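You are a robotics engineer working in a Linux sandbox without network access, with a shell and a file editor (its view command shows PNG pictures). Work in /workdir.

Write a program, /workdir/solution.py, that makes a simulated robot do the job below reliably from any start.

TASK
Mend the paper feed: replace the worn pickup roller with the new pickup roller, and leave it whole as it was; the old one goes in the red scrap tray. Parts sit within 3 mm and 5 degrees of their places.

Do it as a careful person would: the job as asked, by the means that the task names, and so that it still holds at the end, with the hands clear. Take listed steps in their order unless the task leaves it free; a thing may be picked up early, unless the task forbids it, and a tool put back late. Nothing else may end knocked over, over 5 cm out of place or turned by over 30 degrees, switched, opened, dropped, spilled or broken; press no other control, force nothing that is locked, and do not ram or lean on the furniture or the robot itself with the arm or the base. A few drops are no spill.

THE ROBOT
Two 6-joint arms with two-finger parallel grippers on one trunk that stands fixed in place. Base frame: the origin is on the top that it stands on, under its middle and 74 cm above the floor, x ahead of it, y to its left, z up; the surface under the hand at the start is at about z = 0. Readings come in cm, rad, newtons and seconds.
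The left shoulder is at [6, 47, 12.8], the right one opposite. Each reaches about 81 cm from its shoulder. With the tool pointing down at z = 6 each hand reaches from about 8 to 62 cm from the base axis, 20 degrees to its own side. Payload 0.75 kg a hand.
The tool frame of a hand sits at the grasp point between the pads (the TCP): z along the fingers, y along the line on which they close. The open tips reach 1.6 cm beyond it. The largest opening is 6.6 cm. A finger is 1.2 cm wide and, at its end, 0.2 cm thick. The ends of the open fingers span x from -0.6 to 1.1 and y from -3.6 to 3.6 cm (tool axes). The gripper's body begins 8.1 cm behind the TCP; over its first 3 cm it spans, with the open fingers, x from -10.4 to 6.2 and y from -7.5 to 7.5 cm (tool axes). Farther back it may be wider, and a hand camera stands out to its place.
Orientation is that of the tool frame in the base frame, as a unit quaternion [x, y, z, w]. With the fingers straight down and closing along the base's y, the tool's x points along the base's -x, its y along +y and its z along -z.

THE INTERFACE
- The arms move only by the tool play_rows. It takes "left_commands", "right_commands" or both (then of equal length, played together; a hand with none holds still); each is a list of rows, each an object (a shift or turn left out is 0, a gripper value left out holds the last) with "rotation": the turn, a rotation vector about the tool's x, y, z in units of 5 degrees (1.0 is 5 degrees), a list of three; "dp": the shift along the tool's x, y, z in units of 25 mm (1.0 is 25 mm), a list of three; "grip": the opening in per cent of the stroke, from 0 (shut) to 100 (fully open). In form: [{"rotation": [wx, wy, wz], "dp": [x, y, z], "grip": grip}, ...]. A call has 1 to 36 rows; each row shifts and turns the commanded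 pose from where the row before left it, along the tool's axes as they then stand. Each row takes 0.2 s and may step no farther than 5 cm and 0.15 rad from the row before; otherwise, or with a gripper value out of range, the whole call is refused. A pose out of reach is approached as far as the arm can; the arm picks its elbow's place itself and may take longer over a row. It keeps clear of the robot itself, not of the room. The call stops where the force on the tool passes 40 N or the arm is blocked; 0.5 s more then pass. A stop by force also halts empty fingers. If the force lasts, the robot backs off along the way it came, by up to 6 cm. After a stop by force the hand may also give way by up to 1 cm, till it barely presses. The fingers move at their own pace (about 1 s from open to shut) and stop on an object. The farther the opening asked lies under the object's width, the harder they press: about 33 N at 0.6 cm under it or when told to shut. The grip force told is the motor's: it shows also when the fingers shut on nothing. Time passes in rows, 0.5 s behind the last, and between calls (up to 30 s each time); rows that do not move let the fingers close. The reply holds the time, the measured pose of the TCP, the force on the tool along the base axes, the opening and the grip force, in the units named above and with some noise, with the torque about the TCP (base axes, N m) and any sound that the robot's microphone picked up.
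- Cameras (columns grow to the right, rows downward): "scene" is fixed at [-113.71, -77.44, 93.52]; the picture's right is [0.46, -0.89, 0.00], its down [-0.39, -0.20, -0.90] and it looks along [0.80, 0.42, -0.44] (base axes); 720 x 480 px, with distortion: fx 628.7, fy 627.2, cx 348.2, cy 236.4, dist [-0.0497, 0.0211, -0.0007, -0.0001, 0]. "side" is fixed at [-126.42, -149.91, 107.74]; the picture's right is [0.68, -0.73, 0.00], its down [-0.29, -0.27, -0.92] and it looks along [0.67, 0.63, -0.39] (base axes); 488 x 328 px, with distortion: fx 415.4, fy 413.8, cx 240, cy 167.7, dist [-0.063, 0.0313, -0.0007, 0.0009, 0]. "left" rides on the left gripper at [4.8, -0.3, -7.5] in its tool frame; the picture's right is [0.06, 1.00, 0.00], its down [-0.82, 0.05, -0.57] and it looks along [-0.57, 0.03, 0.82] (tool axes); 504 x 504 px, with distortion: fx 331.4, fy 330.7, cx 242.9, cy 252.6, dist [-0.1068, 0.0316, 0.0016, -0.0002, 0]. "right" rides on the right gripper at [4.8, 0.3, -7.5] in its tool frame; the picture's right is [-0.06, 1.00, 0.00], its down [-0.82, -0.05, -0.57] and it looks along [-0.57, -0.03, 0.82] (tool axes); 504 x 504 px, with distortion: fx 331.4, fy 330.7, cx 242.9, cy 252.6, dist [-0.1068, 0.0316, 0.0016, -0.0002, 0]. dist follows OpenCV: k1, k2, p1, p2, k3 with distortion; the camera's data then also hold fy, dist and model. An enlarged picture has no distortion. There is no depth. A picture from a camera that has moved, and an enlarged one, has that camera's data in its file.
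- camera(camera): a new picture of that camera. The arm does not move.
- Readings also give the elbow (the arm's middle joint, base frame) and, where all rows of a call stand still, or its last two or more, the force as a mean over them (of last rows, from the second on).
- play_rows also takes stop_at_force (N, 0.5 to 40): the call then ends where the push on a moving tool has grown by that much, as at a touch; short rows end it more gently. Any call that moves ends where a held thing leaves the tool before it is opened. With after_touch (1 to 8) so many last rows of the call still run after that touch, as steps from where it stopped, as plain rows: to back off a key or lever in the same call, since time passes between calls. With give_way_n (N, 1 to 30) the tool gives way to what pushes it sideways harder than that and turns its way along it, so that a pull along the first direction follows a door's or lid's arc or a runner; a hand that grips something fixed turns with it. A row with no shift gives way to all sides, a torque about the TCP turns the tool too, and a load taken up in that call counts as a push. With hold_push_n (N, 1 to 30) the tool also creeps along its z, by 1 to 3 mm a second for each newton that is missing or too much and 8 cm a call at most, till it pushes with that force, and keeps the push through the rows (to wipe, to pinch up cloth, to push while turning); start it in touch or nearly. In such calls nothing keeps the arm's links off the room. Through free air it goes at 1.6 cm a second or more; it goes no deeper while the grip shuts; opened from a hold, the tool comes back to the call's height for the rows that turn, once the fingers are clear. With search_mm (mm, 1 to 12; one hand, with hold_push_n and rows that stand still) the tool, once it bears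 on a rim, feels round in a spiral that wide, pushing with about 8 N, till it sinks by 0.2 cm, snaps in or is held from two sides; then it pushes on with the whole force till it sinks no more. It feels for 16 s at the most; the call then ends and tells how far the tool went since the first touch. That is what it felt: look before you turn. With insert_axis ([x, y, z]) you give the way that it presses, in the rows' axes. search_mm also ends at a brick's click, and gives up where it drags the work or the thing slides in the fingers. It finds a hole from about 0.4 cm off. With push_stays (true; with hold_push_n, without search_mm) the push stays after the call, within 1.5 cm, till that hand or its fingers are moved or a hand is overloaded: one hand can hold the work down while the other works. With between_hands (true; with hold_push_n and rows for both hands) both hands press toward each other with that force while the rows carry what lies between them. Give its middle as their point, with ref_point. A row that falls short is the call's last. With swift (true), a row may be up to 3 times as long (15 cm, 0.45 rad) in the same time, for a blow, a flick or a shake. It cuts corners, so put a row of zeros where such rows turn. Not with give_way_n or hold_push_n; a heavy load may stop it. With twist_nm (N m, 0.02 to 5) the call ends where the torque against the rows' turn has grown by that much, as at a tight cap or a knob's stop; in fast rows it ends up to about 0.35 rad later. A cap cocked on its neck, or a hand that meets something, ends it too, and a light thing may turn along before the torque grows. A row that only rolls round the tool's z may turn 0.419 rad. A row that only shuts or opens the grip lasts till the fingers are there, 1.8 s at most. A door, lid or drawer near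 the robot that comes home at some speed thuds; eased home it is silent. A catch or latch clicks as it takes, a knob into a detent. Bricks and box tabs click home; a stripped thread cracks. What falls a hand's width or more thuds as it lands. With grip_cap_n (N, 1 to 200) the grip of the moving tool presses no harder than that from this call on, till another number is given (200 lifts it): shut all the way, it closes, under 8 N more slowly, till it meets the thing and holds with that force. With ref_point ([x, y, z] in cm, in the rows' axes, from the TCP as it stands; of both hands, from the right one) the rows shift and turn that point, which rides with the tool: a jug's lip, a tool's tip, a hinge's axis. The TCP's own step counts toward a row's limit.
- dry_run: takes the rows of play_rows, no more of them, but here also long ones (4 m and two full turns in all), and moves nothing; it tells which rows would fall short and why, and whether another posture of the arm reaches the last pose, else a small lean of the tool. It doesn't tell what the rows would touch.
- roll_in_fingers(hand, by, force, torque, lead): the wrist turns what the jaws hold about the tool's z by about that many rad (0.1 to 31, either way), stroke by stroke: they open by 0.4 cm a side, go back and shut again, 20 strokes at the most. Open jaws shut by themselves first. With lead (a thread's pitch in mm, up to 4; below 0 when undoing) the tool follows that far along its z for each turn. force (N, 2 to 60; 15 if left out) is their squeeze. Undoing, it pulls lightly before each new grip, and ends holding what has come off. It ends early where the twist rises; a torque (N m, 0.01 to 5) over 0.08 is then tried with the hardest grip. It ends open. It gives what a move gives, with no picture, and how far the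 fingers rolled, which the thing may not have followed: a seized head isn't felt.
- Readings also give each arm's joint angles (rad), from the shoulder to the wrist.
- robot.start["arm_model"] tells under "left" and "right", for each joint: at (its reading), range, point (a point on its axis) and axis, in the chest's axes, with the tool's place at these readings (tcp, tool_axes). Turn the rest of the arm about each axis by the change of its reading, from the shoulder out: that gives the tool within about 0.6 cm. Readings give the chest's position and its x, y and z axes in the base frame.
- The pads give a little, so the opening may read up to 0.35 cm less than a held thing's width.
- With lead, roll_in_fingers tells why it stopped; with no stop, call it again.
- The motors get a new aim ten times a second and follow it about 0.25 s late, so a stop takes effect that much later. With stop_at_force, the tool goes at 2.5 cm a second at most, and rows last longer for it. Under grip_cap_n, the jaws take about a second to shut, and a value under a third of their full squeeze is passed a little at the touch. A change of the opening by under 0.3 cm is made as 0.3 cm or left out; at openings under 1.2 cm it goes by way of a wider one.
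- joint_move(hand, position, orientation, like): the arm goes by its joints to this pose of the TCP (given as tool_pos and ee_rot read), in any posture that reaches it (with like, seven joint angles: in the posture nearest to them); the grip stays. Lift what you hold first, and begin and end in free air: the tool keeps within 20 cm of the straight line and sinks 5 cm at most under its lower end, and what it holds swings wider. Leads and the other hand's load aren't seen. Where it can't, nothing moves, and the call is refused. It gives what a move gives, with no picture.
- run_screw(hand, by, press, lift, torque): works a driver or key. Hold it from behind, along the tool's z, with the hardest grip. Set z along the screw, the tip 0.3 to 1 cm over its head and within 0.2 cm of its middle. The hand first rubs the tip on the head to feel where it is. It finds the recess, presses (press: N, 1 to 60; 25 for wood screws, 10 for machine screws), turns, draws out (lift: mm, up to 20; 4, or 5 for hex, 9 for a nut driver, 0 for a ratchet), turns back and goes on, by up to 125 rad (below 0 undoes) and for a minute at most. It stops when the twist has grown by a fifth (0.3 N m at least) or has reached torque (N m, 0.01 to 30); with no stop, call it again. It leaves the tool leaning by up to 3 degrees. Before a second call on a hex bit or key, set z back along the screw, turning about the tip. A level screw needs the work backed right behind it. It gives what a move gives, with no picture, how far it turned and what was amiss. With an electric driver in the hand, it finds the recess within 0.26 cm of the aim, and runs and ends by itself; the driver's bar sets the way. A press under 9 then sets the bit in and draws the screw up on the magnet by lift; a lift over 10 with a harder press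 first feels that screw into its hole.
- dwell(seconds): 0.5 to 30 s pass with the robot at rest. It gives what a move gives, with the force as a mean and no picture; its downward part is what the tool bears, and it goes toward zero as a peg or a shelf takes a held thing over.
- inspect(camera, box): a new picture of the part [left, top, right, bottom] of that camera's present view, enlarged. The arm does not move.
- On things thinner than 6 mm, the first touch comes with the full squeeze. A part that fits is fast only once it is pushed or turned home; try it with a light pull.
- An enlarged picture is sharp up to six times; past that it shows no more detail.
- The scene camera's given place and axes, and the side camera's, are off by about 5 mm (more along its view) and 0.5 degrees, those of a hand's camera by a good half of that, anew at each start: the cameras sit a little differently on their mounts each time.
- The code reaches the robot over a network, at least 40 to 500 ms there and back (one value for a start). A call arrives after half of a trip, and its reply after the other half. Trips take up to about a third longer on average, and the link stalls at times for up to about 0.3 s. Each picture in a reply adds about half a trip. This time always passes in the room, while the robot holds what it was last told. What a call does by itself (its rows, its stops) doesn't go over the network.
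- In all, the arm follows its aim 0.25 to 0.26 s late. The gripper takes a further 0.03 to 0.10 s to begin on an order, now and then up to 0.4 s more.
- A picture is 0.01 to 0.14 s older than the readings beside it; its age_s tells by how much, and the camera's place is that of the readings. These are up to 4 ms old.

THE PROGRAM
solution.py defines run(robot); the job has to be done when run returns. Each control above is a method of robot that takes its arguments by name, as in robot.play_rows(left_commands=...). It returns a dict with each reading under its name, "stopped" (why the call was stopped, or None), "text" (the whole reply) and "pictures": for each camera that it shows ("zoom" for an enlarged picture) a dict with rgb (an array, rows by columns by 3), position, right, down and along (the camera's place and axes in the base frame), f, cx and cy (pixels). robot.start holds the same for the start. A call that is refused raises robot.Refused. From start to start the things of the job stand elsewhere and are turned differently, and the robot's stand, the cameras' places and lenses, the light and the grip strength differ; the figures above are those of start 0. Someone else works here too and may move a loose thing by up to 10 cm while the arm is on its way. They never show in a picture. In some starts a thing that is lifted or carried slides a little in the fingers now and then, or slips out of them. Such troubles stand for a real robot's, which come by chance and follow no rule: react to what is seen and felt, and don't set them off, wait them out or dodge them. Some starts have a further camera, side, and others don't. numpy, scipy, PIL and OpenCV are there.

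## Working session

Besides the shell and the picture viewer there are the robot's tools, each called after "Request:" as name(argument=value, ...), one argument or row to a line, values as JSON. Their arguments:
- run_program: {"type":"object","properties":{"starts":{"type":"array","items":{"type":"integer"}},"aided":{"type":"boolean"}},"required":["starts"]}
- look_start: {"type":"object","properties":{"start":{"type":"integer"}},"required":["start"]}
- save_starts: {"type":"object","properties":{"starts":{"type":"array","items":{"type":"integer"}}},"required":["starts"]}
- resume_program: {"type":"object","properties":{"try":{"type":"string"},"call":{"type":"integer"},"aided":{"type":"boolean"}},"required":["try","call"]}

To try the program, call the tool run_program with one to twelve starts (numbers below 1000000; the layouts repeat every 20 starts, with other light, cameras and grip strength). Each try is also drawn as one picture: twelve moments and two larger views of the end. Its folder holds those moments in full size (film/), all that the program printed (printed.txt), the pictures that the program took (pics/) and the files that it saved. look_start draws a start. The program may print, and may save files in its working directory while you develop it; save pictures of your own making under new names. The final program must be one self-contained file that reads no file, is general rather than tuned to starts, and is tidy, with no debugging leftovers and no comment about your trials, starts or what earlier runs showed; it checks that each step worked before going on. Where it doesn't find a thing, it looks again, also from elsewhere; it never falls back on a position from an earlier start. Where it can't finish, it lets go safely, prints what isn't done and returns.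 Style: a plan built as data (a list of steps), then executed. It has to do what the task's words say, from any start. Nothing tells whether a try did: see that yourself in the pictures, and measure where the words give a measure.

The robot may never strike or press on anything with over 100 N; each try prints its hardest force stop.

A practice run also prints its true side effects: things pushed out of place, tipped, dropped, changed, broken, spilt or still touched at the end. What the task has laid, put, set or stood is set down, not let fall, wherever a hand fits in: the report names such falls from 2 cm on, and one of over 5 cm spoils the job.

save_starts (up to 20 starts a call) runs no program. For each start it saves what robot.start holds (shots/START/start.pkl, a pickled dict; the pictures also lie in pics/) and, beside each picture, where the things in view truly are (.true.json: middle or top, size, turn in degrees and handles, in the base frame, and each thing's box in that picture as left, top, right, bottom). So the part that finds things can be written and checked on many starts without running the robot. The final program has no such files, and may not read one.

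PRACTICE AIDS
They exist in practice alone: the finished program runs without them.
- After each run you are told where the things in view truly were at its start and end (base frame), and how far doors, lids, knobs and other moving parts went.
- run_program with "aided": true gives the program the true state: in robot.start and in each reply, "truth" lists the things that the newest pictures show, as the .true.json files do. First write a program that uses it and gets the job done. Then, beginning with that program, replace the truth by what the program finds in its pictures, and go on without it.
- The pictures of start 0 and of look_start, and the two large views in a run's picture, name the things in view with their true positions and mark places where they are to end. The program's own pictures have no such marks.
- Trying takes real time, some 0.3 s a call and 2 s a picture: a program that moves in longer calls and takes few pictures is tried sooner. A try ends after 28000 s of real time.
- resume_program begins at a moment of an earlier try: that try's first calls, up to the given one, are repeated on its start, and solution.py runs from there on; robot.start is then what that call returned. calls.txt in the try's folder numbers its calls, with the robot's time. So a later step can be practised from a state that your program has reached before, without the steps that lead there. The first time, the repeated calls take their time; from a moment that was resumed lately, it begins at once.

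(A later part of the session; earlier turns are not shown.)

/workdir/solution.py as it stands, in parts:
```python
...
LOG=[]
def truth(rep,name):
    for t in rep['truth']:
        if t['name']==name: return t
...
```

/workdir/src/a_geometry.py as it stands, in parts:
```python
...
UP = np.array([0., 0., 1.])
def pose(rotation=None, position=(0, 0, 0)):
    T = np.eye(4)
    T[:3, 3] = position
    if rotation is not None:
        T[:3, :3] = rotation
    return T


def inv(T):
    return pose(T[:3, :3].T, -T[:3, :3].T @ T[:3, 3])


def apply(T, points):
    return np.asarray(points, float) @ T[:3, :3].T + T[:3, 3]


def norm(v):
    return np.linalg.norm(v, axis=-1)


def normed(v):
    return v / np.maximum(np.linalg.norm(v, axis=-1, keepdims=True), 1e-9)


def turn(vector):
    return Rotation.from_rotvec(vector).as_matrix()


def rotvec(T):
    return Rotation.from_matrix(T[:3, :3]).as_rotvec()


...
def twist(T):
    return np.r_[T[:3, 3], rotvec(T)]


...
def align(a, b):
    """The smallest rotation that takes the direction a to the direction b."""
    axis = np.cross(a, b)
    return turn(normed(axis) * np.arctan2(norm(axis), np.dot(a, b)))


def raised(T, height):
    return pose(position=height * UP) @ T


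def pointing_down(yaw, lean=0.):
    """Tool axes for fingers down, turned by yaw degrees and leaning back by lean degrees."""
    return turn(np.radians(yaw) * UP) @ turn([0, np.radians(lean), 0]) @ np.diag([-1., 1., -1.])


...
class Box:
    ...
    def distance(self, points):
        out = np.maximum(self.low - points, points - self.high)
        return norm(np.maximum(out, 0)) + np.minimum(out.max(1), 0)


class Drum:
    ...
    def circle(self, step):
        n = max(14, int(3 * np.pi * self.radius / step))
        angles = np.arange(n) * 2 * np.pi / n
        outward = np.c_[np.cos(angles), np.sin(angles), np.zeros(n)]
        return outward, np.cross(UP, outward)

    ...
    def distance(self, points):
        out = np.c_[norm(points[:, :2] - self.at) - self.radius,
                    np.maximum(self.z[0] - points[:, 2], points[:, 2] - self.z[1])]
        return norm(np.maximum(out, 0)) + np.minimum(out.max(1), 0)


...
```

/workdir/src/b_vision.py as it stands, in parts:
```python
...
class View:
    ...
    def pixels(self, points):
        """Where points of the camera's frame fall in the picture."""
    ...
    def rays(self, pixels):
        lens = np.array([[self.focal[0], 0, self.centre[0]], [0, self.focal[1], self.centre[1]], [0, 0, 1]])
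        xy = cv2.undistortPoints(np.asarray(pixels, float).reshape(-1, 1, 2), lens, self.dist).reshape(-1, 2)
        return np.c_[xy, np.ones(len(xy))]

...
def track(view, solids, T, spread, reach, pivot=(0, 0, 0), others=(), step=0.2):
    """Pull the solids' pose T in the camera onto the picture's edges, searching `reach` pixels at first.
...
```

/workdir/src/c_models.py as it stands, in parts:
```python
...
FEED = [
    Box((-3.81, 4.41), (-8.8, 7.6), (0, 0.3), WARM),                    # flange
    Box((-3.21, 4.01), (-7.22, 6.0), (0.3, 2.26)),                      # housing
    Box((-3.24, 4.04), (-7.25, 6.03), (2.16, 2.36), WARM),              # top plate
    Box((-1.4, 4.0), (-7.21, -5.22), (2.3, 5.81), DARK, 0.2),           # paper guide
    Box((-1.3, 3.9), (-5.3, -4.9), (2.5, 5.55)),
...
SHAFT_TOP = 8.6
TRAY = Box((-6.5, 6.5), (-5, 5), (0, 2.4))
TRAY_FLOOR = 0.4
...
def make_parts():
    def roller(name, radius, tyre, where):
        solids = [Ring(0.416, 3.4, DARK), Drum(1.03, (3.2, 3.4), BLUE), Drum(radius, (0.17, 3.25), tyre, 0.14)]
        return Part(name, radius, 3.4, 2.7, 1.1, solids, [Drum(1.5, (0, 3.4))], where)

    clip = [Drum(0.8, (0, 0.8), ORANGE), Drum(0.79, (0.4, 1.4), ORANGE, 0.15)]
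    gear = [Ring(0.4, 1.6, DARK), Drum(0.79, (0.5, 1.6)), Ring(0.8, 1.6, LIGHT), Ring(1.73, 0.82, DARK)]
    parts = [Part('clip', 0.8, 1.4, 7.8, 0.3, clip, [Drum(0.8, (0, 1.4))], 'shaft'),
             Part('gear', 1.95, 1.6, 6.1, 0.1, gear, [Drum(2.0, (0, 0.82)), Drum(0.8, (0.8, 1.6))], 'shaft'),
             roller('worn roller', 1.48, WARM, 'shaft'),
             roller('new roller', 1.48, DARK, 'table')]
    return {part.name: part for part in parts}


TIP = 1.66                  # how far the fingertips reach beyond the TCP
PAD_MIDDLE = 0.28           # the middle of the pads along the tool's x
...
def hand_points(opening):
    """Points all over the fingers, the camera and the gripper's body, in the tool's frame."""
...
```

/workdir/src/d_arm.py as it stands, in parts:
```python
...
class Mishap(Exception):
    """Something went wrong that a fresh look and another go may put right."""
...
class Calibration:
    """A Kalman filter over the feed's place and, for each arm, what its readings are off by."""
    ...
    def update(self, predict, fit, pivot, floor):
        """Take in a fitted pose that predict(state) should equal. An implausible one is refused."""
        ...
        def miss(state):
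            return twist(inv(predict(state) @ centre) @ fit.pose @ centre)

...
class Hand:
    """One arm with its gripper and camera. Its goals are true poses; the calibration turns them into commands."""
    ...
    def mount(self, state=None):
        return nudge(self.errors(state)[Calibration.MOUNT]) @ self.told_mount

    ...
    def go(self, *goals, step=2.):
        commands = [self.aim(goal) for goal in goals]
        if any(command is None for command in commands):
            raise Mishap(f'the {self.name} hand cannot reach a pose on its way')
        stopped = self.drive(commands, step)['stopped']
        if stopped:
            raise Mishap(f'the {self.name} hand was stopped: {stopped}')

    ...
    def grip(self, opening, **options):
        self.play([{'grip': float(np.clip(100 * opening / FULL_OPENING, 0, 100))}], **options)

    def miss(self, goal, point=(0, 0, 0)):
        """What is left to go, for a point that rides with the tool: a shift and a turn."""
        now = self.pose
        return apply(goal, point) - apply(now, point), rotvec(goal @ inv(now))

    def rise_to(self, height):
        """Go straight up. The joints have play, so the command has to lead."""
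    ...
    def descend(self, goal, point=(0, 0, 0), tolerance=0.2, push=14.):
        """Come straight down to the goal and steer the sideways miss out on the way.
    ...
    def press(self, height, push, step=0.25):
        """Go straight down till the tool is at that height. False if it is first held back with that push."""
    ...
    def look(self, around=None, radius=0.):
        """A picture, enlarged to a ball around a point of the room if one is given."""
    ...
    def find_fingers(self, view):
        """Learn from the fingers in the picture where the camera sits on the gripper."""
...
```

```bash
cd /workdir/src && cat > f_job.py <<'EOF'
# ---------------------------------------------------------------- the job

MAST = [Drum(5.5, (0, 5)), Drum(3, (0, 60))]
LEAFLET = [Box((0, 6), (-21.5, 21.5), (0, 30))]
FEED_PIVOT = np.array([0, 0, 6.])


class Job:
    def __init__(self, robot):
        self.robot, self.calibration, self.parts = robot, Calibration(), make_parts()
        self.hands = [Hand(robot, self.calibration, name) for name in ('left', 'right')]
        self.busy = None
        self.tray = self.leaflet = None

    @property
    def feed(self):
        return self.calibration.feed()

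    # what stands where

    def on_shaft(self, part, height=None):
        return raised(self.feed, part.seat if height is None else height)

    def scene(self, without=None):
        """Everything that stands about, as poses with solids."""
        things = [(self.feed, FEED), (np.eye(4), MAST), (self.tray, [TRAY]), (self.leaflet, LEAFLET)]
        for part in self.parts.values():
            if part is not without and part.where != 'hand':
                things.append((self.on_shaft(part) if part.where == 'shaft' else part.place, part.hull))
        return [(place, solids) for place, solids in things if place is not None]

    def clearance(self, points, without=None):
        return min(solid.distance(apply(inv(place), points)).min()
                   for place, solids in self.scene(without) for solid in solids)

    def in_the_way(self, hand, view, without=None):
        """The parts that may hide something in this view, with their poses in the camera."""
        seen = inv(view.eye())
        others = [(seen @ (self.on_shaft(part) if part.where == 'shaft' else part.place), part.hull)
                  for part in self.parts.values()
                  if part is not without and (part.where == 'shaft' or part.where != 'hand' and part.place is not None)]
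        if hand.load is not None and hand.load is not without:
            others.append((inv(hand.mount()) @ hand.grasp, hand.load.hull))
        return others

    # measuring

    def see_feed(self, hand, view, guess=None, reach=10):
        def predict(state=None):
            return inv(view.eye(state)) @ self.calibration.feed(state)

        fit = track(view, FEED, predict() if guess is None else guess, [1, 1, 1, 0.1, 0.1, 0.1], reach, FEED_PIVOT,
                    self.in_the_way(hand, view))
        return fit.share > 0.6 and self.calibration.update(predict, fit, FEED_PIVOT, [0.01, 0.01, 0.02, 0.0015, 0.0015, 0.001])

    def see_part(self, hand, part, place, spread, reach):
        """Measure a part that should be near this pose in an enlarged picture; its pose, or None."""
        middle = part.height / 2 * UP
        view = hand.look(apply(place, middle), np.hypot(part.radius, part.height / 2) + 0.9)
        others = self.in_the_way(hand, view, part) + [(inv(view.eye()) @ self.feed, FEED)]
        fit = track(view, part.solids, inv(view.eye()) @ place, spread, reach, middle, others, step=0.1)
        return view.eye() @ fit.pose if fit.share > 0.6 else None

    def see_load(self, hand):
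        """Make sure that the part is still between the fingers, and find how it sits there."""
        part = hand.load
        if hand.opening < 2 * part.radius - 0.6:
            raise Mishap(f'the {part.name} is no longer in the fingers')
        tool = hand.pose
        place = self.see_part(hand, part, tool @ hand.grasp, [0.3, 0.3, 0.3, 0.02, 0.02, 0.001], 25)
        if place is None:
            raise Mishap(f'the {part.name} does not sit well in the fingers')
        hand.grasp = inv(tool) @ place

    # getting about

    def use(self, hand):
        for other in self.hands:
            if other is not hand:
                self.rest(other)
        if not hand.calibrated:
            self.calibrate(hand)

    def rest(self, hand):
        goal = pose(pointing_down(0), [25, 35 * hand.side, 26])
        if norm(hand.pose[:3, 3] - goal[:3, 3]) > 4:
            self.travel(hand, goal)

    def travel(self, hand, goal, without=None):
        """Go to the goal, over whatever stands between."""
        start, points = hand.pose, hand_points(hand.opening)
        if hand.load is not None:
            outward = hand.load.hull[0].circle(1.5)[0]
            points = np.vstack([points, apply(hand.grasp, hand.load.radius * outward)])
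        shift, spin = goal[:3, 3] - start[:3, 3], rotvec(goal @ inv(start))
        count = int(max(norm(shift[:2]) / 2, norm(spin) / 0.15)) + 2
        way = [pose(turn(t * spin) @ start[:3, :3], start[:3, 3] + t * shift) for t in np.linspace(0, 1, count)]
        heights = np.array([T[2, 3] for T in way])
        for k in range(1, count - 1):
            while heights[k] < 32 and self.clearance(apply(way[k], points) + (heights[k] - way[k][2, 3] - 0.8) * UP, without) < 0.8:
                heights[k] += 0.5
        steps = np.abs(np.arange(count) - np.arange(count)[:, None])
        heights = np.max(heights - 2. * np.maximum(steps - 1, 0), 1)
        if heights[0] > start[2, 3] + 1:
            hand.rise_to(heights[0] - 0.5)
        hand.go(*[raised(T, height - T[2, 3]) for T, height in zip(way[1:], heights[1:])], goal, step=2.5)

    def work_yaw(self, hand):
        """At the shaft the fingers close across the row of rollers, with the camera toward the own shoulder."""
        return np.degrees(self.calibration.state[2]) - 90 * hand.side

    def calibrate(self, hand):
        for height, back in ((19, 2), (14.5, 2)):
            goal = pose(pointing_down(self.work_yaw(hand)), apply(self.feed, [0, 0, height]))
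            away = normed(np.r_[hand.chain.shoulder[:2] - goal[:2, 3], 0])
            goal[:3, 3] += back * away
            while hand.spare(goal) < 2.5:
                goal[:3, 3] += away
            self.travel(hand, goal)
            view = hand.look()
            if not hand.calibrated:
                hand.find_fingers(view)
                hand.calibrated = self.see_feed(hand, view, self.aim_at_feed(view), 20)
            else:
                self.see_feed(hand, view)
        if not hand.calibrated:
            raise Mishap(f'the {hand.name} hand does not see the paper feed')

    def aim_at_feed(self, view):
        guess = inv(view.eye()) @ self.feed
        tone = view.tone(1.0)
        count, _, stats, centres = cv2.connectedComponentsWithStats((tone[..., 2] > 0.3).astype(np.uint8))
        clip = apply(guess, [0, -3.16, 7.2])
        blobs = [centres[k] for k in range(1, count) if stats[k, 4] > 100]
        if not blobs:
            return guess
        nearest = min(blobs, key=lambda c: norm(c - view.pixels(clip)[0]))
        return pose(align(clip, view.rays(nearest)[0])) @ guess

    # taking and setting down

    def grasp_pose(self, part, place, yaw):
        rotation = pointing_down(yaw)
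        return pose(rotation, place[:3, 3] + (part.hold + TIP) * UP - PAD_MIDDLE * rotation[:, 0])

    def best_yaw(self, hand, part, place, without=None):
        """The yaw that leaves the hand most room at this place, and that room."""
        points, options = hand_points(2 * part.radius + 1.4), []
        for change in range(0, 181, 15):
            yaw = self.work_yaw(hand) + change * hand.side
            room = self.clearance(apply(self.grasp_pose(part, place, yaw), points), part)
            options.append((min(room, 1.5) - change / 400, yaw, room))
        return max(options)[1:]

    def take_off_shaft(self, hand, part):
        hand.grip(2 * part.radius + 1.4)
        grasp = lambda: self.grasp_pose(part, self.on_shaft(part), self.work_yaw(hand))
        self.travel(hand, raised(grasp(), 13 - grasp()[2, 3]))
        if not self.see_feed(hand, hand.look()):
            raise Mishap('the paper feed is not seen')
        if not hand.descend(grasp()):
            raise Mishap(f'something is in the way of the {part.name}')
        self.close_on(hand, part, self.on_shaft(part))
        hand.rise_to(hand.height + SHAFT_TOP + 1.3 - part.seat)
        self.see_load(hand)

    def take_up(self, hand, part):
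        hand.grip(2 * part.radius + 1.8)
        for _ in range(4):
            yaw, _ = self.best_yaw(hand, part, part.place)
            expected = part.place
            self.travel(hand, raised(self.grasp_pose(part, expected, yaw), part.height - part.hold + 2.5))
            self.find_near(hand, part)
            if norm(part.place[:2, 3] - expected[:2, 3]) < 1.2:
                break
        else:
            raise Mishap(f'the {part.name} does not stay in one place')
        if not hand.descend(self.grasp_pose(part, part.place, yaw)):
            raise Mishap(f'something is in the way of the {part.name}')
        self.close_on(hand, part, part.place)
        hand.rise_to(hand.height + 2)
        self.see_load(hand)

    def close_on(self, hand, part, place):
        hand.grip(0)
        if abs(hand.opening - (2 * part.radius - 0.1)) > 0.3:
            raise Mishap(f'the fingers missed the {part.name}')
        hand.load, hand.grasp, part.where = part, inv(hand.pose) @ place, 'hand'
        hand.grasp[1, 3] = 0

    def carrying(self, hand, place, yaw):
        """The tool's pose that stands the held part upright at this place."""
        rotation = pointing_down(yaw)
        rotation = align(rotation @ hand.grasp[:3, 2], UP) @ rotation
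        return pose(rotation, place[:3, 3] - rotation @ hand.grasp[:3, 3])

    def let_go(self, hand, where):
        part = hand.load
        part.place, part.where = pose(position=(hand.pose @ hand.grasp)[:3, 3]), where
        hand.grip(2 * part.radius + 1.3)
        hand.load = None
        top = SHAFT_TOP if where == 'shaft' else 0
        hand.rise_to(max(top, part.place[2, 3] + part.height) + TIP + 2)

    def set_down(self, hand, place, where):
        part = hand.load
        yaw = self.work_yaw(hand) if where == 'tray' else self.best_yaw(hand, part, place)[0]
        self.travel(hand, raised(self.carrying(hand, place, yaw), 4.5 if where == 'tray' else 3))
        self.see_load(hand)
        goal = self.carrying(hand, place, yaw)
        if hand.descend(raised(goal, 0.7), hand.grasp[:3, 3], push=8) and hand.press(goal[2, 3] - 1.5, push=6, step=0.2):
            raise Mishap(f'the {part.name} meets nothing to stand on')
        self.let_go(hand, where)
        self.find_near(hand, part)

    def put_on_shaft(self, hand):
        part = hand.load

        def at(height):
            return self.carrying(hand, self.on_shaft(part, height), self.work_yaw(hand))

        self.travel(hand, at(SHAFT_TOP + 1.8))
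        for attempt in range(6):
            self.see_load(hand)
            if not self.see_feed(hand, hand.look()):
                raise Mishap('the paper feed is not seen')
            bore = hand.grasp[:3, 3]
            hand.descend(at(SHAFT_TOP + 0.3), bore, tolerance=0.05)
            if norm(hand.miss(at(SHAFT_TOP), bore)[0][:2]) < 0.09 + 0.02 * attempt:
                hand.press(at(max(SHAFT_TOP - 0.9, part.seat + 0.2))[2, 3], push=12, step=0.2)
                if hand.height < at(SHAFT_TOP - 0.45)[2, 3]:
                    break
            hand.rise_to(at(SHAFT_TOP + 1.5)[2, 3])
        else:
            raise Mishap(f'the {part.name} does not go onto the shaft')
        hand.press(at(part.seat + 0.8)[2, 3], push=20, step=0.4)
        hand.press(at(part.seat - 1)[2, 3], push=20)
        self.let_go(hand, 'shaft')
        view = hand.look()
        self.see_feed(hand, view)
        place = self.see_part(hand, part, self.on_shaft(part), [0.05, 0.05, 0.5, 0.01, 0.01, 0.001], 20)

    # whole moves

    def reach(self, hand, part, place):
        """How much reach the hand has to spare for handling the part at this place."""
        return hand.spare(raised(self.grasp_pose(part, place, self.work_yaw(hand)), 3))

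    def free_spot(self, part, hands):
        """A place on the table near the feed that these hands reach, clear of everything else."""
        outward = part.hull[0].circle(1.5)[0]
        spots = [pose(position=[x, y, 0]) for x in np.arange(11, 42, 2.) for y in np.arange(-34, 35, 2.)]
        spots.sort(key=lambda spot: norm(spot[:3, 3] - apply(self.feed, [-6, 0, 0])))
        for room in (4.5, 3, 1.5):
            for spot in spots:
                if (self.clearance(apply(spot, part.radius * outward + UP), part) > room
                        and all(self.reach(hand, part, spot) > 3 and self.best_yaw(hand, part, spot)[1] > 1.2 for hand in hands)):
                    return spot
        raise Mishap(f'there is no room to set the {part.name} down')

    def move(self, part, where):
        """Bring the part one leg nearer to its destination."""
        def spare(hand, at):
            place = {'shaft': self.on_shaft(part, SHAFT_TOP - 1.5), 'tray': self.tray, 'table': part.place}[at]
            return self.reach(hand, part, place)

        ends = [part.where] if where == 'table' else [part.where, where]
        hand = max(self.hands, key=lambda hand: min(spare(hand, at) for at in ends))
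        takers = [hand]
        if min(spare(hand, at) for at in ends) < (2.5 if 'shaft' not in ends else min(2.5, max(spare(h, 'shaft') for h in self.hands) - 0.1)):
            hand = max(self.hands, key=lambda hand: spare(hand, part.where))
            takers, where = self.hands, 'table'
        self.use(hand)
        if part.where == 'shaft':
            self.take_off_shaft(hand, part)
        else:
            self.take_up(hand, part)
        if where == 'shaft':
            self.put_on_shaft(hand)
        elif where == 'tray':
            self.set_down(hand, raised(self.tray, TRAY_FLOOR), 'tray')
        else:
            self.set_down(hand, self.free_spot(part, takers), 'table')

    def bring(self, name, where):
        part = self.parts[name]
        for _ in range(8):
            try:
                if part.where == where:
                    return
                self.move(part, where)
            except Mishap as mishap:
                print(f'{mishap}; looking again')
                self.recover(part)
        raise Mishap(f'the {name} did not get to the {where}')

    def withdraw(self):
        for hand in self.hands:
            self.rest(hand)


PLAN = [
    ('find everything', Job.survey),
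    ('take the clip off', Job.bring, 'clip', 'table'),
    ('take the gear off', Job.bring, 'gear', 'table'),
    ('put the worn roller in the scrap tray', Job.bring, 'worn roller', 'tray'),
    ('fit the new roller', Job.bring, 'new roller', 'shaft'),
    ('put the gear back', Job.bring, 'gear', 'shaft'),
    ('put the clip back', Job.bring, 'clip', 'shaft'),
    ('take the hands away', Job.withdraw),
] if hasattr(Job, 'survey') else []


EOF
cat > y_aided.py <<'EOF'
# ---- aided stand-ins
NAMES={'clip':'orange shaft clip','gear':'feed gear','worn roller':'worn pickup roller','new roller':'new pickup roller'}
def _tp(t,z=0): return pose(turn(np.radians(t['yaw'])*UP),[t['centre'][0],t['centre'][1],z])
def _survey(self):
    for cam in ('scene',): self.robot.camera(camera=cam)
    T=TRUTH
    self.calibration.state[:2]=T['feed gear']['centre'][:2]
    L=T['leaflet']; self.leaflet=_tp(L)@pose(turn(np.pi/2*UP))@pose(turn([0,np.arctan(0.5),0]),[-9.65,0,0])
    self.parts['new roller'].place=pose(position=T['new pickup roller']['centre'][:2]+[0])
    if 'scrap tray' not in T:
        h=self.hands[0]; self.rest(self.hands[1]); h.go(pose(pointing_down(0),[12,10,30])); h.look()
    self.tray=_tp(T['scrap tray'])
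def _find_near(self,hand,part):
    view=hand.look()
    t=view.truth.get(NAMES[part.name])
    if t is None: raise Mishap(f'{part.name} not in view')
    if t['tilt']>10: raise Mishap(f'{part.name} is tilted {t}')
    off=self.feed[:2,3]-np.array(FEED_TRUE[0])
    guess=pose(position=[t['centre'][0]+off[0],t['centre'][1]+off[1],t['foot_top_z'][0]])
    fit=track(view,part.solids,inv(view.eye())@guess,[1,1,0.3,.005,.005,.001],20,part.height/2*UP)
    part.place=view.eye()@fit.pose
    place=self.see_part(hand,part,part.place,[.5,.5,.4,.005,.005,.001],20)
    if place is None: raise Mishap(f'{part.name} not fitted')
    part.place=pose(position=place[:3,3]); print('   found',part.name,part.place[:3,3].round(2),'guess',guess[:3,3].round(2))
def _recover(self,part):
    for c in ('left','right','scene'): self.robot.camera(camera=c)
    print('RECOVER',TRUTH[NAMES[part.name]])
    self.robot.dwell(seconds=2)
    for c in ('left','right','scene'): self.robot.camera(camera=c)
    print('RECOVER',TRUTH[NAMES[part.name]])
    raise SystemExit
Job.survey=_survey; Job.find_near=_find_near; Job.recover=_recover
PLAN = [
    ('find everything', Job.survey),
    ('take the clip off', Job.bring, 'clip', 'table'),
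    ('take the gear off', Job.bring, 'gear', 'table'),
    ('put the worn roller in the scrap tray', Job.bring, 'worn roller', 'tray'),
    ('fit the new roller', Job.bring, 'new roller', 'shaft'),
    ('put the gear back', Job.bring, 'gear', 'shaft'),
    ('put the clip back', Job.bring, 'clip', 'shaft'),
    ('take the hands away', Job.withdraw)]
def run(robot):
    job=Job(robot)
    for title,action,*args in PLAN:
        print('=======',title)
        try: action(job,*args)
        except SystemExit: return
EOF
cat > z_dev.py <<'EOF'
# ---- development hooks
import pickle, traceback, time as _time
np.set_printoptions(suppress=True,linewidth=220,precision=2)
TRUTH={}; FEED_TRUE=[]; LOG=[]; JOB=[]; LAST={}
class Spy:
    def __init__(s,robot):
        s.r=robot; s.Refused=robot.Refused; s.start=robot.start; s.n=0; s.take(robot.start)
    def take(s,rep):
        LAST['truth']={t['name']:t for t in rep.get('truth') or []}
        TRUTH.update(LAST['truth'])
        if not FEED_TRUE and 'feed gear' in TRUTH: FEED_TRUE.append(TRUTH['feed gear']['centre'][:2])
        if rep.get('pictures'): LAST['pic']=next(iter(rep['pictures'].values()))
        if 'time' in rep: LAST['time']=rep['time']
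    def __getattr__(s,k):
        def f(**kw):
            s.n+=1; LAST['n']=s.n
            rep=getattr(s.r,k)(**kw); s.take(rep); return rep
        return f
def _wrap(cls,name,after=None,before=None):
    f=getattr(cls,name) if isinstance(cls,type) else cls[name]
    def g(*a,**k):
        if before: before(*a,**k)
        r=f(*a,**k)
        if after: after(r,*a,**k)
        return r
    if isinstance(cls,type): setattr(cls,name,g)
    else: cls[name]=g
def _played(rep,h,rows,**k):
    U=inv(h.calibration.feed()); s=''
    if h.load is not None: s='part %s'%apply(U@h.pose@h.grasp,[0,0,0])
    extra=[v for kk,v in rep.items() if 'sound' in kk and v]
    print('  #%d %.1f %s n%d'%(LAST['n'],rep['time'],h.name[0],len(rows)),apply(U,h.pose[:3,3]),s,'lag',h.reading[:3,3]-h.command[:3,3],'F',h.force,'w',h.opening,rep['stopped'] or '',extra or '', rep['text'][-200:] if 'sound' in rep['text'] and not extra else '')
_wrap(Hand,'play',_played)
def _looked(v,h,*a,**k):
    v.truth=LAST['truth']; job=JOB[0]
    v.rec=dict(n=LAST['n'],pic=LAST['pic'],eye=v.eye(),mount=h.mount(),opening=h.opening,hand=h.name,truth=v.truth,feed=job.feed,load=h.load and h.load.name,grasp=h.grasp,where={p.name:p.where for p in job.parts.values()},fits=[])
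    LOG.append(v.rec)
_wrap(Hand,'look',_looked)
def _tracked(fit,view,solids,T,spread,reach,*a,**k):
    if not hasattr(view,'rec'): return
    who='feed' if solids is FEED else next((p.name for p in JOB[0].parts.values() if p.solids is solids),'other')
    view.rec['fits'].append((who,fit.pose,fit.share)); d=twist(inv(T)@fit.pose); s=''
    if who in NAMES:
        W=view.eye()@fit.pose; t=view.truth.get(NAMES[who]); off=np.r_[JOB[0].feed[:2,3]-np.array(FEED_TRUE[0]),0] if FEED_TRUE else 0
        s='world %s tilt %.1f'%(apply(W,JOB[0].parts[who].height/2*UP)-off,np.degrees(np.arccos(min(1,W[2,2]))))+(' true %s tilt %s yaw %s'%(t['centre'],t['tilt'],t['yaw']) if t else '')
    print('  #%d fit %s share %.2f moved'%(view.rec['n'],who,fit.share),d[:3],np.degrees(d[3:]),s)
_wrap(globals(),'track',_tracked)
_wrap(Calibration,'update',lambda r,c,*a,**k:print('     chi %.1f'%c.chi,r))
_wrap(Job,'__init__',lambda r,j,*a:JOB.append(j))
for _n in ('take_off_shaft','take_up','set_down','put_on_shaft','calibrate','let_go','travel'):
    _wrap(Job,_n,before=lambda j,h,*a,_n=_n,**k:print(' --',_n,h.name))
for _n in ('descend','press','rise_to'):
    _wrap(Hand,_n,before=lambda h,*a,_n=_n,**k:print('  -',_n))
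_wrap(Job,'see_load',lambda r,j,h,*a,**k:print('     grasp',h.grasp[:3,3],np.degrees(np.arcsin(h.grasp[:2,2]))))
NAMES={'clip':'orange shaft clip','gear':'feed gear','worn roller':'worn pickup roller','new roller':'new pickup roller'}
_run=run
def run(robot):
    t=_time.process_time()
    try: _run(Spy(robot))
    except Exception: traceback.print_exc(file=__import__('sys').stdout)
    finally:
        for l in LOG: l['pic']={k:v for k,v in l['pic'].items() if k!='rgb'}
        pickle.dump(LOG,open('log.pkl','wb')); print('cpu',_time.process_time()-t)
EOF
cat a_geometry.py b_vision.py c_models.py d_arm.py f_job.py y_aided.py z_dev.py > ../solution.py; cd ..; python3 -c "import solution"
```

```text
(no output)
```

Request:
run_program(
  starts=[0],
  aided=true,
)

```text
start 0: the program ran to its end; ended at 137 s after 119 calls; force stops 0; side effects: pf worn is still touched; picture: runs/008_start0/film.png
truly, at the start (base frame, cm): brake roller middle [29.0, -12.6, 4.4], turned -90.0 degrees; new pickup roller middle [13.6, -7.1, 1.7], turned 142.0 degrees; feed gear middle [29.0, -9.4, 6.9], turned -90.0 degrees; green shaft clip middle [29.0, -12.5, 6.9], turned -90.0 degrees; orange shaft clip middle [29.0, -9.4, 8.5], turned -90.0 degrees; worn pickup roller middle [29.0, -9.4, 4.4], turned -90.0 degrees; red scrap tray top [28.7, 12.8, 0.4], turned -77.0 degrees; scrap tray middle [28.7, 12.8, 1.2], turned -77.0 degrees; leaflet middle [55.6, -18.9, 13.3], turned -98.0 degrees
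truly, at the end (base frame, cm): brake roller middle [29.0, -12.6, 4.4], turned -90.0 degrees; new pickup roller middle [13.6, -7.1, 1.7], turned 142.0 degrees; feed gear middle [18.2, 0.2, 0.8], turned -91.0 degrees; green shaft clip middle [29.0, -12.5, 6.9], turned -90.0 degrees; orange shaft clip middle [18.4, -11.7, 0.7], turned -90.0 degrees; worn pickup roller middle [28.0, 13.1, 6.1], turned 90.0 degrees; red scrap tray top [28.7, 12.8, 0.4], turned -77.0 degrees; scrap tray middle [28.7, 12.8, 1.2], turned -77.0 degrees; leaflet middle [55.6, -18.9, 13.3], turned -98.0 degrees
3 True
 -- travel left
  #96 110.2 l n3 [-2.97  7.37 13.92]  lag [ 0.07 -0.03 -0.57] F [  4.9 -11.    2.7] w 6.6   
  #97 fit feed share 0.98 moved [-0.04  0.01 -0.02] [-0.13 -0.22  0.01] 
     chi 1.1 True
 -- take_up left
  #98 111.5 l n1 [-2.91  7.36 13.53]  lag [ 0.06 -0.01 -1.  ] F [  5.4 -12.8   2.1] w 4.8   
 -- travel left
  #99 117.7 l n27 [-18.18  13.8    7.44]  lag [ 0.07 -0.14 -0.38] F [ 0.3 -7.3 -0.1] w 4.8   
  #100 fit worn roller share 0.99 moved [-0.27 -0.16  0.22] [-0.03  0.08  0.  ] world [9.94 4.24 1.92] tilt 0.1 true [10.2, 4.4, 1.7] tilt 0 yaw -165.0
  #101 fit worn roller share 0.90 moved [ 0.01  0.01 -0.02] [-0.1   0.19 -0.  ] world [9.95 4.25 1.9 ] tilt 0.3 true [10.2, 4.4, 1.7] tilt 0 yaw -165.0
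   found worn roller [10.36  3.99  0.2 ] guess [10.62  4.14  0.  ]
  - descend
  #102 119.3 l n2 [-18.59  13.68   6.72]  lag [ 0.08 -0.24  0.53] F [ 0.4 -1.1  2. ] w 4.8   
  #103 120.3 l n2 [-18.58  13.75   5.51]  lag [ 0.19 -0.25  0.76] F [-0.1 -1.2  2.8] w 4.8   
  #104 121.4 l n2 [-18.61  13.85   4.34]  lag [ 0.28 -0.17  0.66] F [ 0.7 -0.2  2.1] w 4.8   
  #105 122.2 l n1 [-18.79  13.83   3.54]  lag [ 0.2  -0.14  0.57] F [ 0.6 -0.7  2.2] w 4.8   
  #106 123.0 l n1 [-18.92  13.91   2.97]  lag [ 0.03 -0.03  0.45] F [-0.3  4.3  1.2] w 4.8   
  #107 124.1 l n1 [-18.92  13.79   2.99]  lag [ 0.03 -0.15  0.47] F [0.  0.  4.2] w 2.88   
  - rise_to
  #108 125.7 l n5 [-19.    14.19   4.42] part [-19.12  14.27   1.62] lag [-0.02  0.25 -0.93] F [-1.2 -0.7 -4.2] w 2.88   
  #109 126.6 l n1 [-19.    14.1    5.04] part [-19.12  14.19   2.24] lag [-0.02  0.16 -0.95] F [-0.4 -0.5 -4. ] w 2.88   
  #110 fit worn roller share 0.83 moved [ 0.04 -0.02 -0.13] [0.12 0.48 0.  ] world [9.89 4.65 3.81] tilt 2.2 true [10.1, 4.8, 3.8] tilt 2 yaw -165.0
     grasp [ 0.08 -0.03  2.93] [-0.54  0.06]
 -- set_down left
 -- travel left
  #111 133.1 l n27 [-1.01 22.44  7.24] part [-1.07 22.53  4.31] lag [-0.39  0.03 -0.58] F [-0.9  0.6 -2.9] w 2.88   
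  #112 fit worn roller share 0.44 moved [-0.12  0.06 -0.05] [-0.44  0.42  0.  ] world [27.98 13.18  5.97] tilt 1.6 true [27.9, 13.2, 6.0] tilt 1 yaw 90.0
the worn roller does not sit well in the fingers; looking again
RECOVER {'name': 'worn pickup roller', 'centre': [27.9, 13.2, 6.0], 'size': [3.0, 3.0, 3.4], 'yaw': 90.0, 'tilt': 1, 'foot_top_z': [4.3, 7.7]}
RECOVER {'name': 'worn pickup roller', 'centre': [28.0, 13.1, 6.1], 'size': [3.0, 3.0, 3.4], 'yaw': 90.0, 'tilt': 1, 'foot_top_z': [4.3, 7.8]}
cpu 3.9659151649999997
```

```bash
cd /workdir && head -175 runs/008_start0/printed.txt | cut -c1-200; ls runs/008_start0/pics | tail -22 | grep png
```

```text
======= find everything
======= take the clip off
 -- travel left
  #2 4.3 l n17 [-4.03 44.51 26.12]  lag [-0.03  0.11  0.12] F [ 3.3 -2.7  1.8] w 6.6   
 -- calibrate right
 -- travel right
  #3 9.6 r n23 [-0.94 -1.83 19.31]  lag [ 0.1  -0.12  0.31] F [0.  0.1 1.7] w 6.6   
  #4 fit other share 1.00 moved [-0.31 -0.07  0.19] [-0.14  0.03  0.19] 
     chi 1.3 True
  #4 fit feed share 0.94 moved [-0.15  0.31  0.11] [1.09 0.68 2.89] 
     chi 0.8 True
 -- travel right
  #5 11.1 r n3 [-1.13 -1.63 15.09]  lag [0.03 0.   0.59] F [0.5 0.2 2.3] w 6.6   
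  #6 fit feed share 0.93 moved [ 0.01  0.07 -0.06] [ 0.22 -0.12 -0.08] 
     chi 2.9 True
 -- take_off_shaft right
  #7 12.7 r n1 [-1.12 -1.67 14.95]  lag [ 0.02 -0.02  0.4 ] F [0.8 2.3 2. ] w 3.0   
 -- travel right
  #8 13.9 r n3 [ 0.22  0.26 13.59]  lag [ 0.22 -0.02  0.59] F [-0.3  1.8  3.8] w 3.0   
  #9 fit feed share 1.00 moved [ 0.05 -0.01  0.01] [ 0.22 -0.14 -0.05] 
     chi 1.2 True
  - descend
  #10 15.2 r n2 [ 0.08  0.29 12.03]  lag [ 0.26 -0.02  0.48] F [1.1 0.8 2.8] w 3.0   
  #11 16.0 r n1 [-0.05  0.29 11.08]  lag [ 0.19 -0.01  0.52] F [0.8 0.9 2. ] w 3.0   
  #12 16.9 r n1 [-0.03  0.34 10.31]  lag [0.17 0.05 0.45] F [-0.1  0.7  2.2] w 3.0   
  #13 17.7 r n1 [-0.08  0.23  9.93]  lag [ 0.11 -0.02  0.47] F [-0.6  1.2  3.1] w 3.0   
  #14 18.6 r n1 [-0.09  0.27  9.67]  lag [ 0.04 -0.01  0.38] F [ 0.1 -0.9  2.2] w 3.0   
  #15 19.8 r n1 [-0.05  0.26  9.66]  lag [ 0.08 -0.02  0.37] F [-1.  -2.1  3. ] w 1.5   
  - rise_to
  #16 21.4 r n5 [-0.06  0.26 11.26] part [-0.08 -0.04  9.41] lag [ 0.06 -0.02 -0.94] F [-0.9  0.  -3.6] w 1.5   
  #17 22.3 r n1 [-0.09  0.2  11.67] part [-0.13 -0.1   9.82] lag [ 0.02 -0.07 -1.09] F [ 0.3  1.3 -2.6] w 1.5   
  #18 fit clip share 1.00 moved [ 0.02 -0.01  0.01] [-0.01 -0.27  0.  ] world [28.9  -9.49 10.52] tilt 1.5 true [28.9, -9.5, 10.5] tilt 2 yaw -90.0
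     grasp [ 0.26 -0.02  1.85] [0.3  0.38]
 -- set_down right
 -- travel right
  #19 25.1 r n9 [-10.58  -1.74   4.97] part [-10.56  -2.02   3.12] lag [0.07 0.22 0.11] F [1.  3.5 0. ] w 1.5   
  #20 fit clip share 1.00 moved [ 0.01 -0.03 -0.07] [ 0.01 -0.05 -0.  ] world [ 18.44 -11.43   3.74] tilt 0.5 true [18.5, -11.6, 3.7] tilt 0 yaw -90.0
     grasp [ 0.29 -0.03  1.93] [0.31 0.43]
  - descend
  #21 26.4 r n2 [-10.59  -1.84   4.38] part [-10.56  -2.12   2.45] lag [0.14 0.27 0.52] F [0.2 0.3 2.7] w 1.5   
  #22 27.2 r n1 [-10.6   -2.01   3.41] part [-10.57  -2.31   1.48] lag [0.2  0.16 0.38] F [0.5 1.5 1.7] w 1.5   
  #23 28.0 r n1 [-10.64  -1.97   2.88] part [-10.62  -2.28   0.96] lag [0.22 0.14 0.4 ] F [0.2 0.7 2. ] w 1.5   
  #24 28.8 r n1 [-10.65  -1.95   2.65] part [-10.64  -2.26   0.73] lag [0.23 0.13 0.43] F [0.7 0.6 2.7] w 1.5   
  - press
  #25 29.7 r n1 [-10.64  -1.93   2.38] part [-10.63  -2.23   0.46] lag [0.24 0.15 0.36] F [-0.1  1.1  3.2] w 1.5   
  #26 30.5 r n1 [-10.63  -1.93   2.22] part [-10.61  -2.23   0.3 ] lag [0.26 0.15 0.4 ] F [-0.1  0.1  3. ] w 1.5   
  #27 31.3 r n1 [-10.64  -1.91   1.99] part [-10.63  -2.21   0.07] lag [0.25 0.17 0.37] F [0.6 1.6 3.7] w 1.5   
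  #28 32.1 r n1 [-10.62  -1.88   1.9 ] part [-10.61  -2.18  -0.02] lag [0.27 0.2  0.48] F [-0.4  0.7  7.2] w 1.5   
  #29 33.0 r n1 [-10.62  -1.88   1.9 ] part [-10.61  -2.18  -0.02] lag [0.27 0.2  0.68] F [-1.1 -1.3 13.7] w 1.5   
 -- let_go right
  #30 34.0 r n1 [-11.04  -1.88   1.75] part [-11.03  -2.18  -0.17] lag [-0.15  0.2   0.53] F [-3.9 -1.4 12.2] w 2.83   
  - rise_to
  #31 35.9 r n6 [-10.88  -2.4    4.56]  lag [-0.03 -0.3  -0.79] F [ 0.6 -0.2 -4.2] w 2.9   
  #32 36.7 r n1 [-10.85  -2.43   5.16]  lag [-0.01 -0.33 -0.8 ] F [-0.5  0.  -3.7] w 2.9   
  #33 fit clip share 1.00 moved [-0.03  0.19  0.06] [ 0. -0. -0.] world [ 18.37 -11.51   0.76] tilt 0.0 true [18.4, -11.7, 0.7] tilt 0 yaw -90.0
  #34 fit clip share 0.99 moved [-0.02 -0.03  0.04] [0.03 0.03 0.  ] world [ 18.36 -11.55   0.8 ] tilt 0.0 true [18.4, -11.7, 0.7] tilt 0 yaw -90.0
   found clip [ 19.01 -11.92   0.1 ] guess [ 19.05 -12.07   0.  ]
======= take the gear off
 -- take_off_shaft right
  #35 38.4 r n1 [-10.77  -2.41   5.3 ]  lag [ 0.07 -0.31 -0.66] F [-0.1 -0.4 -3.6] w 5.29   
 -- travel right
  - rise_to
  #36 39.5 r n2 [-10.78  -2.39   6.22]  lag [ 0.05 -0.29 -0.73] F [-0.1  0.4 -3.9] w 5.29   
  #37 41.9 r n9 [ 0.19  0.2  13.23]  lag [ 0.19 -0.07  0.22] F [-3.6 -5.7 -2. ] w 5.29   
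  #38 fit feed share 0.99 moved [-0.01 -0.02 -0.02] [ 0.15 -0.05  0.02] 
     chi 0.8 True
  - descend
  #39 43.2 r n2 [ 0.18  0.37 11.72]  lag [0.33 0.02 0.62] F [0.9 0.6 2.1] w 5.29   
  #40 44.2 r n2 [ 0.02  0.29 10.19]  lag [0.32 0.01 0.55] F [0.7 0.5 2.7] w 5.29   
  #41 45.1 r n1 [0.06 0.38 9.26]  lag [0.38 0.1  0.62] F [1.2 0.9 2.6] w 5.29   
  #42 45.9 r n1 [-0.12  0.28  8.48]  lag [0.25 0.08 0.56] F [0.5 0.7 1.4] w 5.29   
  #43 46.7 r n1 [-0.06  0.38  8.05]  lag [0.22 0.17 0.59] F [0.6 1.4 3.3] w 5.29   
  #44 47.6 r n1 [-0.02  0.39  7.74]  lag [0.22 0.25 0.47] F [-0.2  1.3  1.7] w 5.29   
  #45 48.8 r n1 [-0.03  0.4   7.69]  lag [0.21 0.26 0.41] F [-0.1  1.1  6.2] w 3.79   
  - rise_to
  #46 50.9 r n7 [-0.25  0.03 10.86] part [-0.28 -0.41  9.29] lag [-0.04 -0.09 -1.04] F [-0.3  1.1 -3.2] w 3.79   
  #47 51.7 r n1 [-0.26 -0.   11.49] part [-0.29 -0.44  9.92] lag [-0.05 -0.12 -1.09] F [ 0.7 -0.1 -4.3] w 3.79   
  #48 fit gear share 0.71 moved [-0.    0.02  0.1 ] [ 0.02 -0.23  0.  ] world [28.72 -9.8  10.81] tilt 1.6 true [28.8, -9.8, 10.7] tilt 2 yaw -91.0
     grasp [0.38 0.   1.49] [-0.15  0.24]
 -- set_down right
 -- travel right
  #49 54.8 r n10 [-10.65  10.15   4.68] part [-10.65   9.76   3.2 ] lag [-0.01 -0.03  0.19] F [-1.8 -4.4  1.2] w 3.79   
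  #50 fit gear share 0.73 moved [ 0.04  0.02 -0.02] [-0.1  -0.04  0.  ] world [18.4   0.4   3.98] tilt 0.6 true [18.3, 0.3, 3.9] tilt 0 yaw -90.0
     grasp [ 0.36 -0.03  1.51] [-0.25  0.28]
  - descend
  #51 56.1 r n2 [-10.57  10.45   3.93] part [-10.53  10.11   2.42] lag [0.09 0.27 0.47] F [0.4 1.5 2.6] w 3.79   
  #52 57.0 r n1 [-10.61  10.27   3.  ] part [-10.57   9.92   1.49] lag [0.13 0.3  0.36] F [0.7 0.8 3. ] w 3.79   
  #53 57.8 r n1 [-10.57  10.1    2.48] part [-10.53   9.75   0.97] lag [0.23 0.22 0.39] F [0.2 1.4 2.4] w 3.79   
  #54 58.6 r n1 [-10.63  10.05   2.07] part [-10.61   9.69   0.56] lag [0.24 0.14 0.25] F [-0.7 -0.1  1.9] w 3.79   
  - press
  #55 59.5 r n1 [-10.63  10.09   1.98] part [-10.6    9.73   0.47] lag [0.25 0.18 0.36] F [-0.2 -0.1  2.2] w 3.79   
  #56 60.3 r n1 [-10.63  10.12   1.81] part [-10.6    9.76   0.3 ] lag [0.25 0.21 0.39] F [-0.9  0.   2.4] w 3.79   
  #57 61.1 r n1 [-10.63  10.12   1.78] part [-10.6    9.76   0.27] lag [0.25 0.21 0.56] F [ 0.6  3.5 10. ] w 3.79   
 -- let_go right
  #58 62.1 r n1 [-11.28  10.13   1.81] part [-11.27   9.78   0.3 ] lag [-0.4   0.22  0.6 ] F [-2.5  0.  10.8] w 5.14   
  - rise_to
  #59 64.2 r n7 [-10.7    9.78   4.37]  lag [ 0.15 -0.12 -1.4 ] F [-0.5 -0.1 -3.6] w 5.19   
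  #60 65.2 r n2 [-10.74   9.7    5.65]  lag [ 0.1  -0.2  -1.34] F [-0.4  0.9 -2.4] w 5.19   
  #61 fit gear share 0.96 moved [0.07 0.15 0.09] [-0.02  0.   -0.  ] world [18.27  0.35  0.89] tilt 0.0 true [18.2, 0.2, 0.8] tilt 0 yaw -91.0
  #62 fit gear share 0.79 moved [-0.01  0.01  0.02] [-0.07 -0.12  0.  ] world [18.26  0.36  0.91] tilt 0.2 true [18.2, 0.2, 0.8] tilt 0 yaw -91.0
   found gear [18.89 -0.05  0.11] guess [18.83 -0.21  0.  ]
======= put the worn roller in the scrap tray
 -- take_off_shaft right
  #63 67.0 r n1 [-10.72   9.8    5.88]  lag [ 0.12 -0.1  -1.11] F [ 2.1  7.4 -0.4] w 4.39   
 -- travel right
  #64 69.5 r n9 [ 0.05  0.5  12.51]  lag [ 0.05  0.22 -0.49] F [5.1 7.9 0.5] w 4.39   
  #65 fit feed share 0.97 moved [-0.01  0.02  0.  ] [ 0.03 -0.   -0.03] 
     chi 0.2 True
  - descend
  #66 71.0 r n3 [ 0.03  0.44 10.76]  lag [0.08 0.33 0.18] F [1.9 3.3 2. ] w 4.39   
  #67 72.1 r n2 [-0.05  0.32  9.31]  lag [0.03 0.32 0.61] F [0.  1.2 2.5] w 4.39   
  #68 73.2 r n2 [0.11 0.27 7.91]  lag [0.16 0.3  0.67] F [0.1 0.5 3.3] w 4.39   
  #69 74.3 r n2 [0.03 0.16 6.72]  lag [0.17 0.18 0.51] F [0.4 0.7 2.1] w 4.39   
  #70 75.1 r n1 [0.09 0.21 6.05]  lag [0.26 0.13 0.52] F [0.9 0.8 2.3] w 4.39   
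  #71 76.0 r n1 [0.03 0.15 5.47]  lag [0.26 0.02 0.39] F [-2.1 -2.9  0.2] w 4.39   
  #72 77.2 r n1 [-0.01  0.16  5.45]  lag [0.22 0.03 0.37] F [-1.6 -3.5  1.2] w 2.88   
  - rise_to
  #73 80.3 r n12 [-0.27 -0.   11.97] part [-0.33 -0.23  9.23] lag [-0.08 -0.11 -1.12] F [ 0.4  0.1 -4. ] w 2.88   
  #74 81.3 r n2 [-0.28  0.01 12.74] part [-0.34 -0.22 10.  ] lag [-0.09 -0.1  -1.09] F [ 0.   0.1 -4.2] w 2.88   
  #75 fit worn roller share 0.80 moved [0.03 0.   0.08] [ 0.3  -0.34  0.  ] world [28.71 -9.59 11.78] tilt 1.3 true [28.8, -9.5, 11.7] tilt 1 yaw -91.0
     grasp [ 0.14 -0.03  2.66] [0.7  0.61]
 -- set_down right
 -- travel right
  #76 85.1 r n13 [-18.28  13.42   5.52] part [-18.43  13.34   2.86] lag [ 0.18 -0.43 -0.15] F [-0.6 -9.  -0.2] w 2.88   
  #77 fit worn roller share 0.83 moved [-0.02 -0.07 -0.01] [-0.2   0.07 -0.  ] world [10.5   3.98  4.55] tilt 0.6 true [10.5, 3.8, 4.4] tilt 1 yaw -165.0
     grasp [ 0.21 -0.01  2.67] [0.5  0.54]
  - descend
  #78 86.3 r n2 [-18.24  13.8    4.55] part [-18.46  13.73   1.88] lag [ 0.33 -0.36 -0.18] F [-0.8 -8.9 -0.1] w 2.88   
  #79 87.2 r n1 [-18.24  14.21   4.29] part [-18.45  14.2    1.62] lag [0.47 0.02 0.22] F [1.2 1.7 2.6] w 2.88   
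  #80 88.0 r n1 [-18.33  13.85   3.77] part [-18.55  13.81   1.1 ] lag [ 0.5  -0.06 -0.2 ] F [-0.4  4.   0.6] w 2.88   
  #81 88.9 r n1 [-18.56  13.86   3.71] part [-18.79  13.82   1.04] lag [ 0.34 -0.04  0.05] F [ 0.6 -0.7  0.8] w 2.88   
  #82 89.8 r n1 [-18.57  13.83   3.63] part [-18.8   13.79   0.96] lag [ 0.22 -0.05  0.22] F [0.6 1.9 2. ] w 2.88   
  #83 90.6 r n1 [-18.56  13.84   3.31] part [-18.8   13.79   0.64] lag [ 0.11 -0.04  0.16] F [ 0.5 -1.4  1.1] w 2.88   
  - press
  #84 91.4 r n1 [-18.52  13.91   3.12] part [-18.76  13.87   0.45] lag [0.15 0.03 0.17] F [-0.3  0.2  2.5] w 2.88   
  #85 92.3 r n1 [-18.52  14.     2.92] part [-18.76  13.97   0.25] lag [0.15 0.12 0.17] F [-0.2  1.7  2.3] w 2.88   
  #86 93.1 r n1 [-18.51  13.98   2.81] part [-18.75  13.95   0.14] lag [0.16 0.1  0.26] F [0.2 1.5 2.4] w 2.88   
  #87 94.0 r n1 [-18.51  13.98   2.78] part [-18.75  13.95   0.11] lag [0.16 0.1  0.43] F [0.  1.3 8.2] w 2.88   
 -- let_go right
  #88 95.0 r n1 [-18.52  14.01   2.64] part [-18.76  13.98  -0.03] lag [0.16 0.13 0.29] F [-0.6  1.9  2.9] w 4.28   
  - rise_to
  #89 97.2 r n8 [-18.52  13.61   6.05]  lag [ 0.13 -0.27 -1.59] F [ 0.3  0.7 -3.6] w 4.28   
  #90 98.2 r n2 [-18.51  13.54   7.19]  lag [ 0.13 -0.34 -1.63] F [ 1.2  0.7 -4.5] w 4.28   
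  #91 fit worn roller share 1.00 moved [0.02 0.14 0.28] [-0.04  0.07  0.  ] world [10.22  4.55  1.98] tilt 0.1 true [10.2, 4.4, 1.7] tilt 0 yaw -165.0
  #92 fit worn roller share 0.90 moved [ 0.01  0.01 -0.02] [ 0.02  0.15 -0.  ] world [10.23  4.56  1.96] tilt 0.2 true [10.2, 4.4, 1.7] tilt 0 yaw -165.0
   found worn roller [10.85  4.15  0.26] guess [10.83  3.99  0.  ]
 -- travel right
  #93 104.0 r n22 [ -4.53 -25.18  25.89]  lag [ 0.07  0.01 -0.11] F [3.5 2.7 1.5] w 4.28   
 -- calibrate left
 -- travel left
  #94 108.5 l n19 [-4.02  9.31 19.24]  lag [-0.17  0.09  0.24] F [-3.4  8.1 -3.9] w 6.6   
  #95 fit other share 0.99 moved [-0.36  0.16  0.46] [-0.13  0.05  0.2 ] 
     chi 3.2 True
  #95 fit feed share 0.97 moved [ 0.24 -0.25  0.46] [-1.24 -1.24  0.03] 
     chi 1.3 True
 -- travel left
  #96 110.2 l n3 [-2.97  7.37 13.92]  lag [ 0.07 -0.03 -0.57] F [  4.9 -11.    2.7] w 6.6   
  #97 fit feed share 0.98 moved [-0.04  0.01 -0.02] [-0.13 -0.22  0.01] 
     chi 1.1 True
 -- take_up left
  #98 111.5 l n1 [-2.91  7.36 13.53]  lag [ 0.06 -0.01 -1.  ] F [  5.4 -12.8   2.1] w 4.8   
 -- travel left
  #99 117.7 l n27 [-18.18  13.8    7.44]  lag [ 0.07 -0.14 -0.38] F [ 0.3 -7.3 -0.1] w 4.8   
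  #100 fit worn roller share 0.99 moved [-0.27 -0.16  0.22] [-0.03  0.08  0.  ] world [9.94 4.24 1.92] tilt 0.1 true [10.2, 4.4, 1.7] tilt 0 yaw -165.0
  #101 fit worn roller share 0.90 moved [ 0.01  0.01 -0.02] [-0.1   0.19 -0.  ] world [9.95 4.25 1.9 ] tilt 0.3 true [10.2, 4.4, 1.7] tilt 0 yaw -165.0
   found worn roller [10.36  3.99  0.2 ] guess [10.62  4.14  0.  ]
  - descend
  #102 119.3 l n2 [-18.59  13.68   6.72]  lag [ 0.08 -0.24  0.53] F [ 0.4 -1.1  2. ] w 4.8   
  #103 120.3 l n2 [-18.58  13.75   5.51]  lag [ 0.19 -0.25  0.76] F [-0.1 -1.2  2.8] w 4.8   
  #104 121.4 l n2 [-18.61  13.85   4.34]  lag [ 0.28 -0.17  0.66] F [ 0.7 -0.2  2.1] w 4.8   
  #105 122.2 l n1 [-18.79  13.83   3.54]  lag [ 0.2  -0.14  0.57] F [ 0.6 -0.7  2.2] w 4.8   
  #106 123.0 l n1 [-18.92  13.91   2.97]  lag [ 0.03 -0.03  0.45] F [-0.3  4.3  1.2] w 4.8   
  #107 124.1 l n1 [-18.92  13.79   2.99]  lag [ 0.03 -0.15  0.47] F [0.  0.  4.2] w 2.88   
  - rise_to
  #108 125.7 l n5 [-19.    14.19   4.42] part [-19.12  14.27   1.62] lag [-0.02  0.25 -0.93] F [-1.2 -0.7 -4.2] w 2.88   
115_left.png
119_left.png
120_zoom.png
130_zoom.png
133_zoom.png
134_left.png
135_right.png
136_scene.png
138_left.png
139_right.png
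140_scene.png
```

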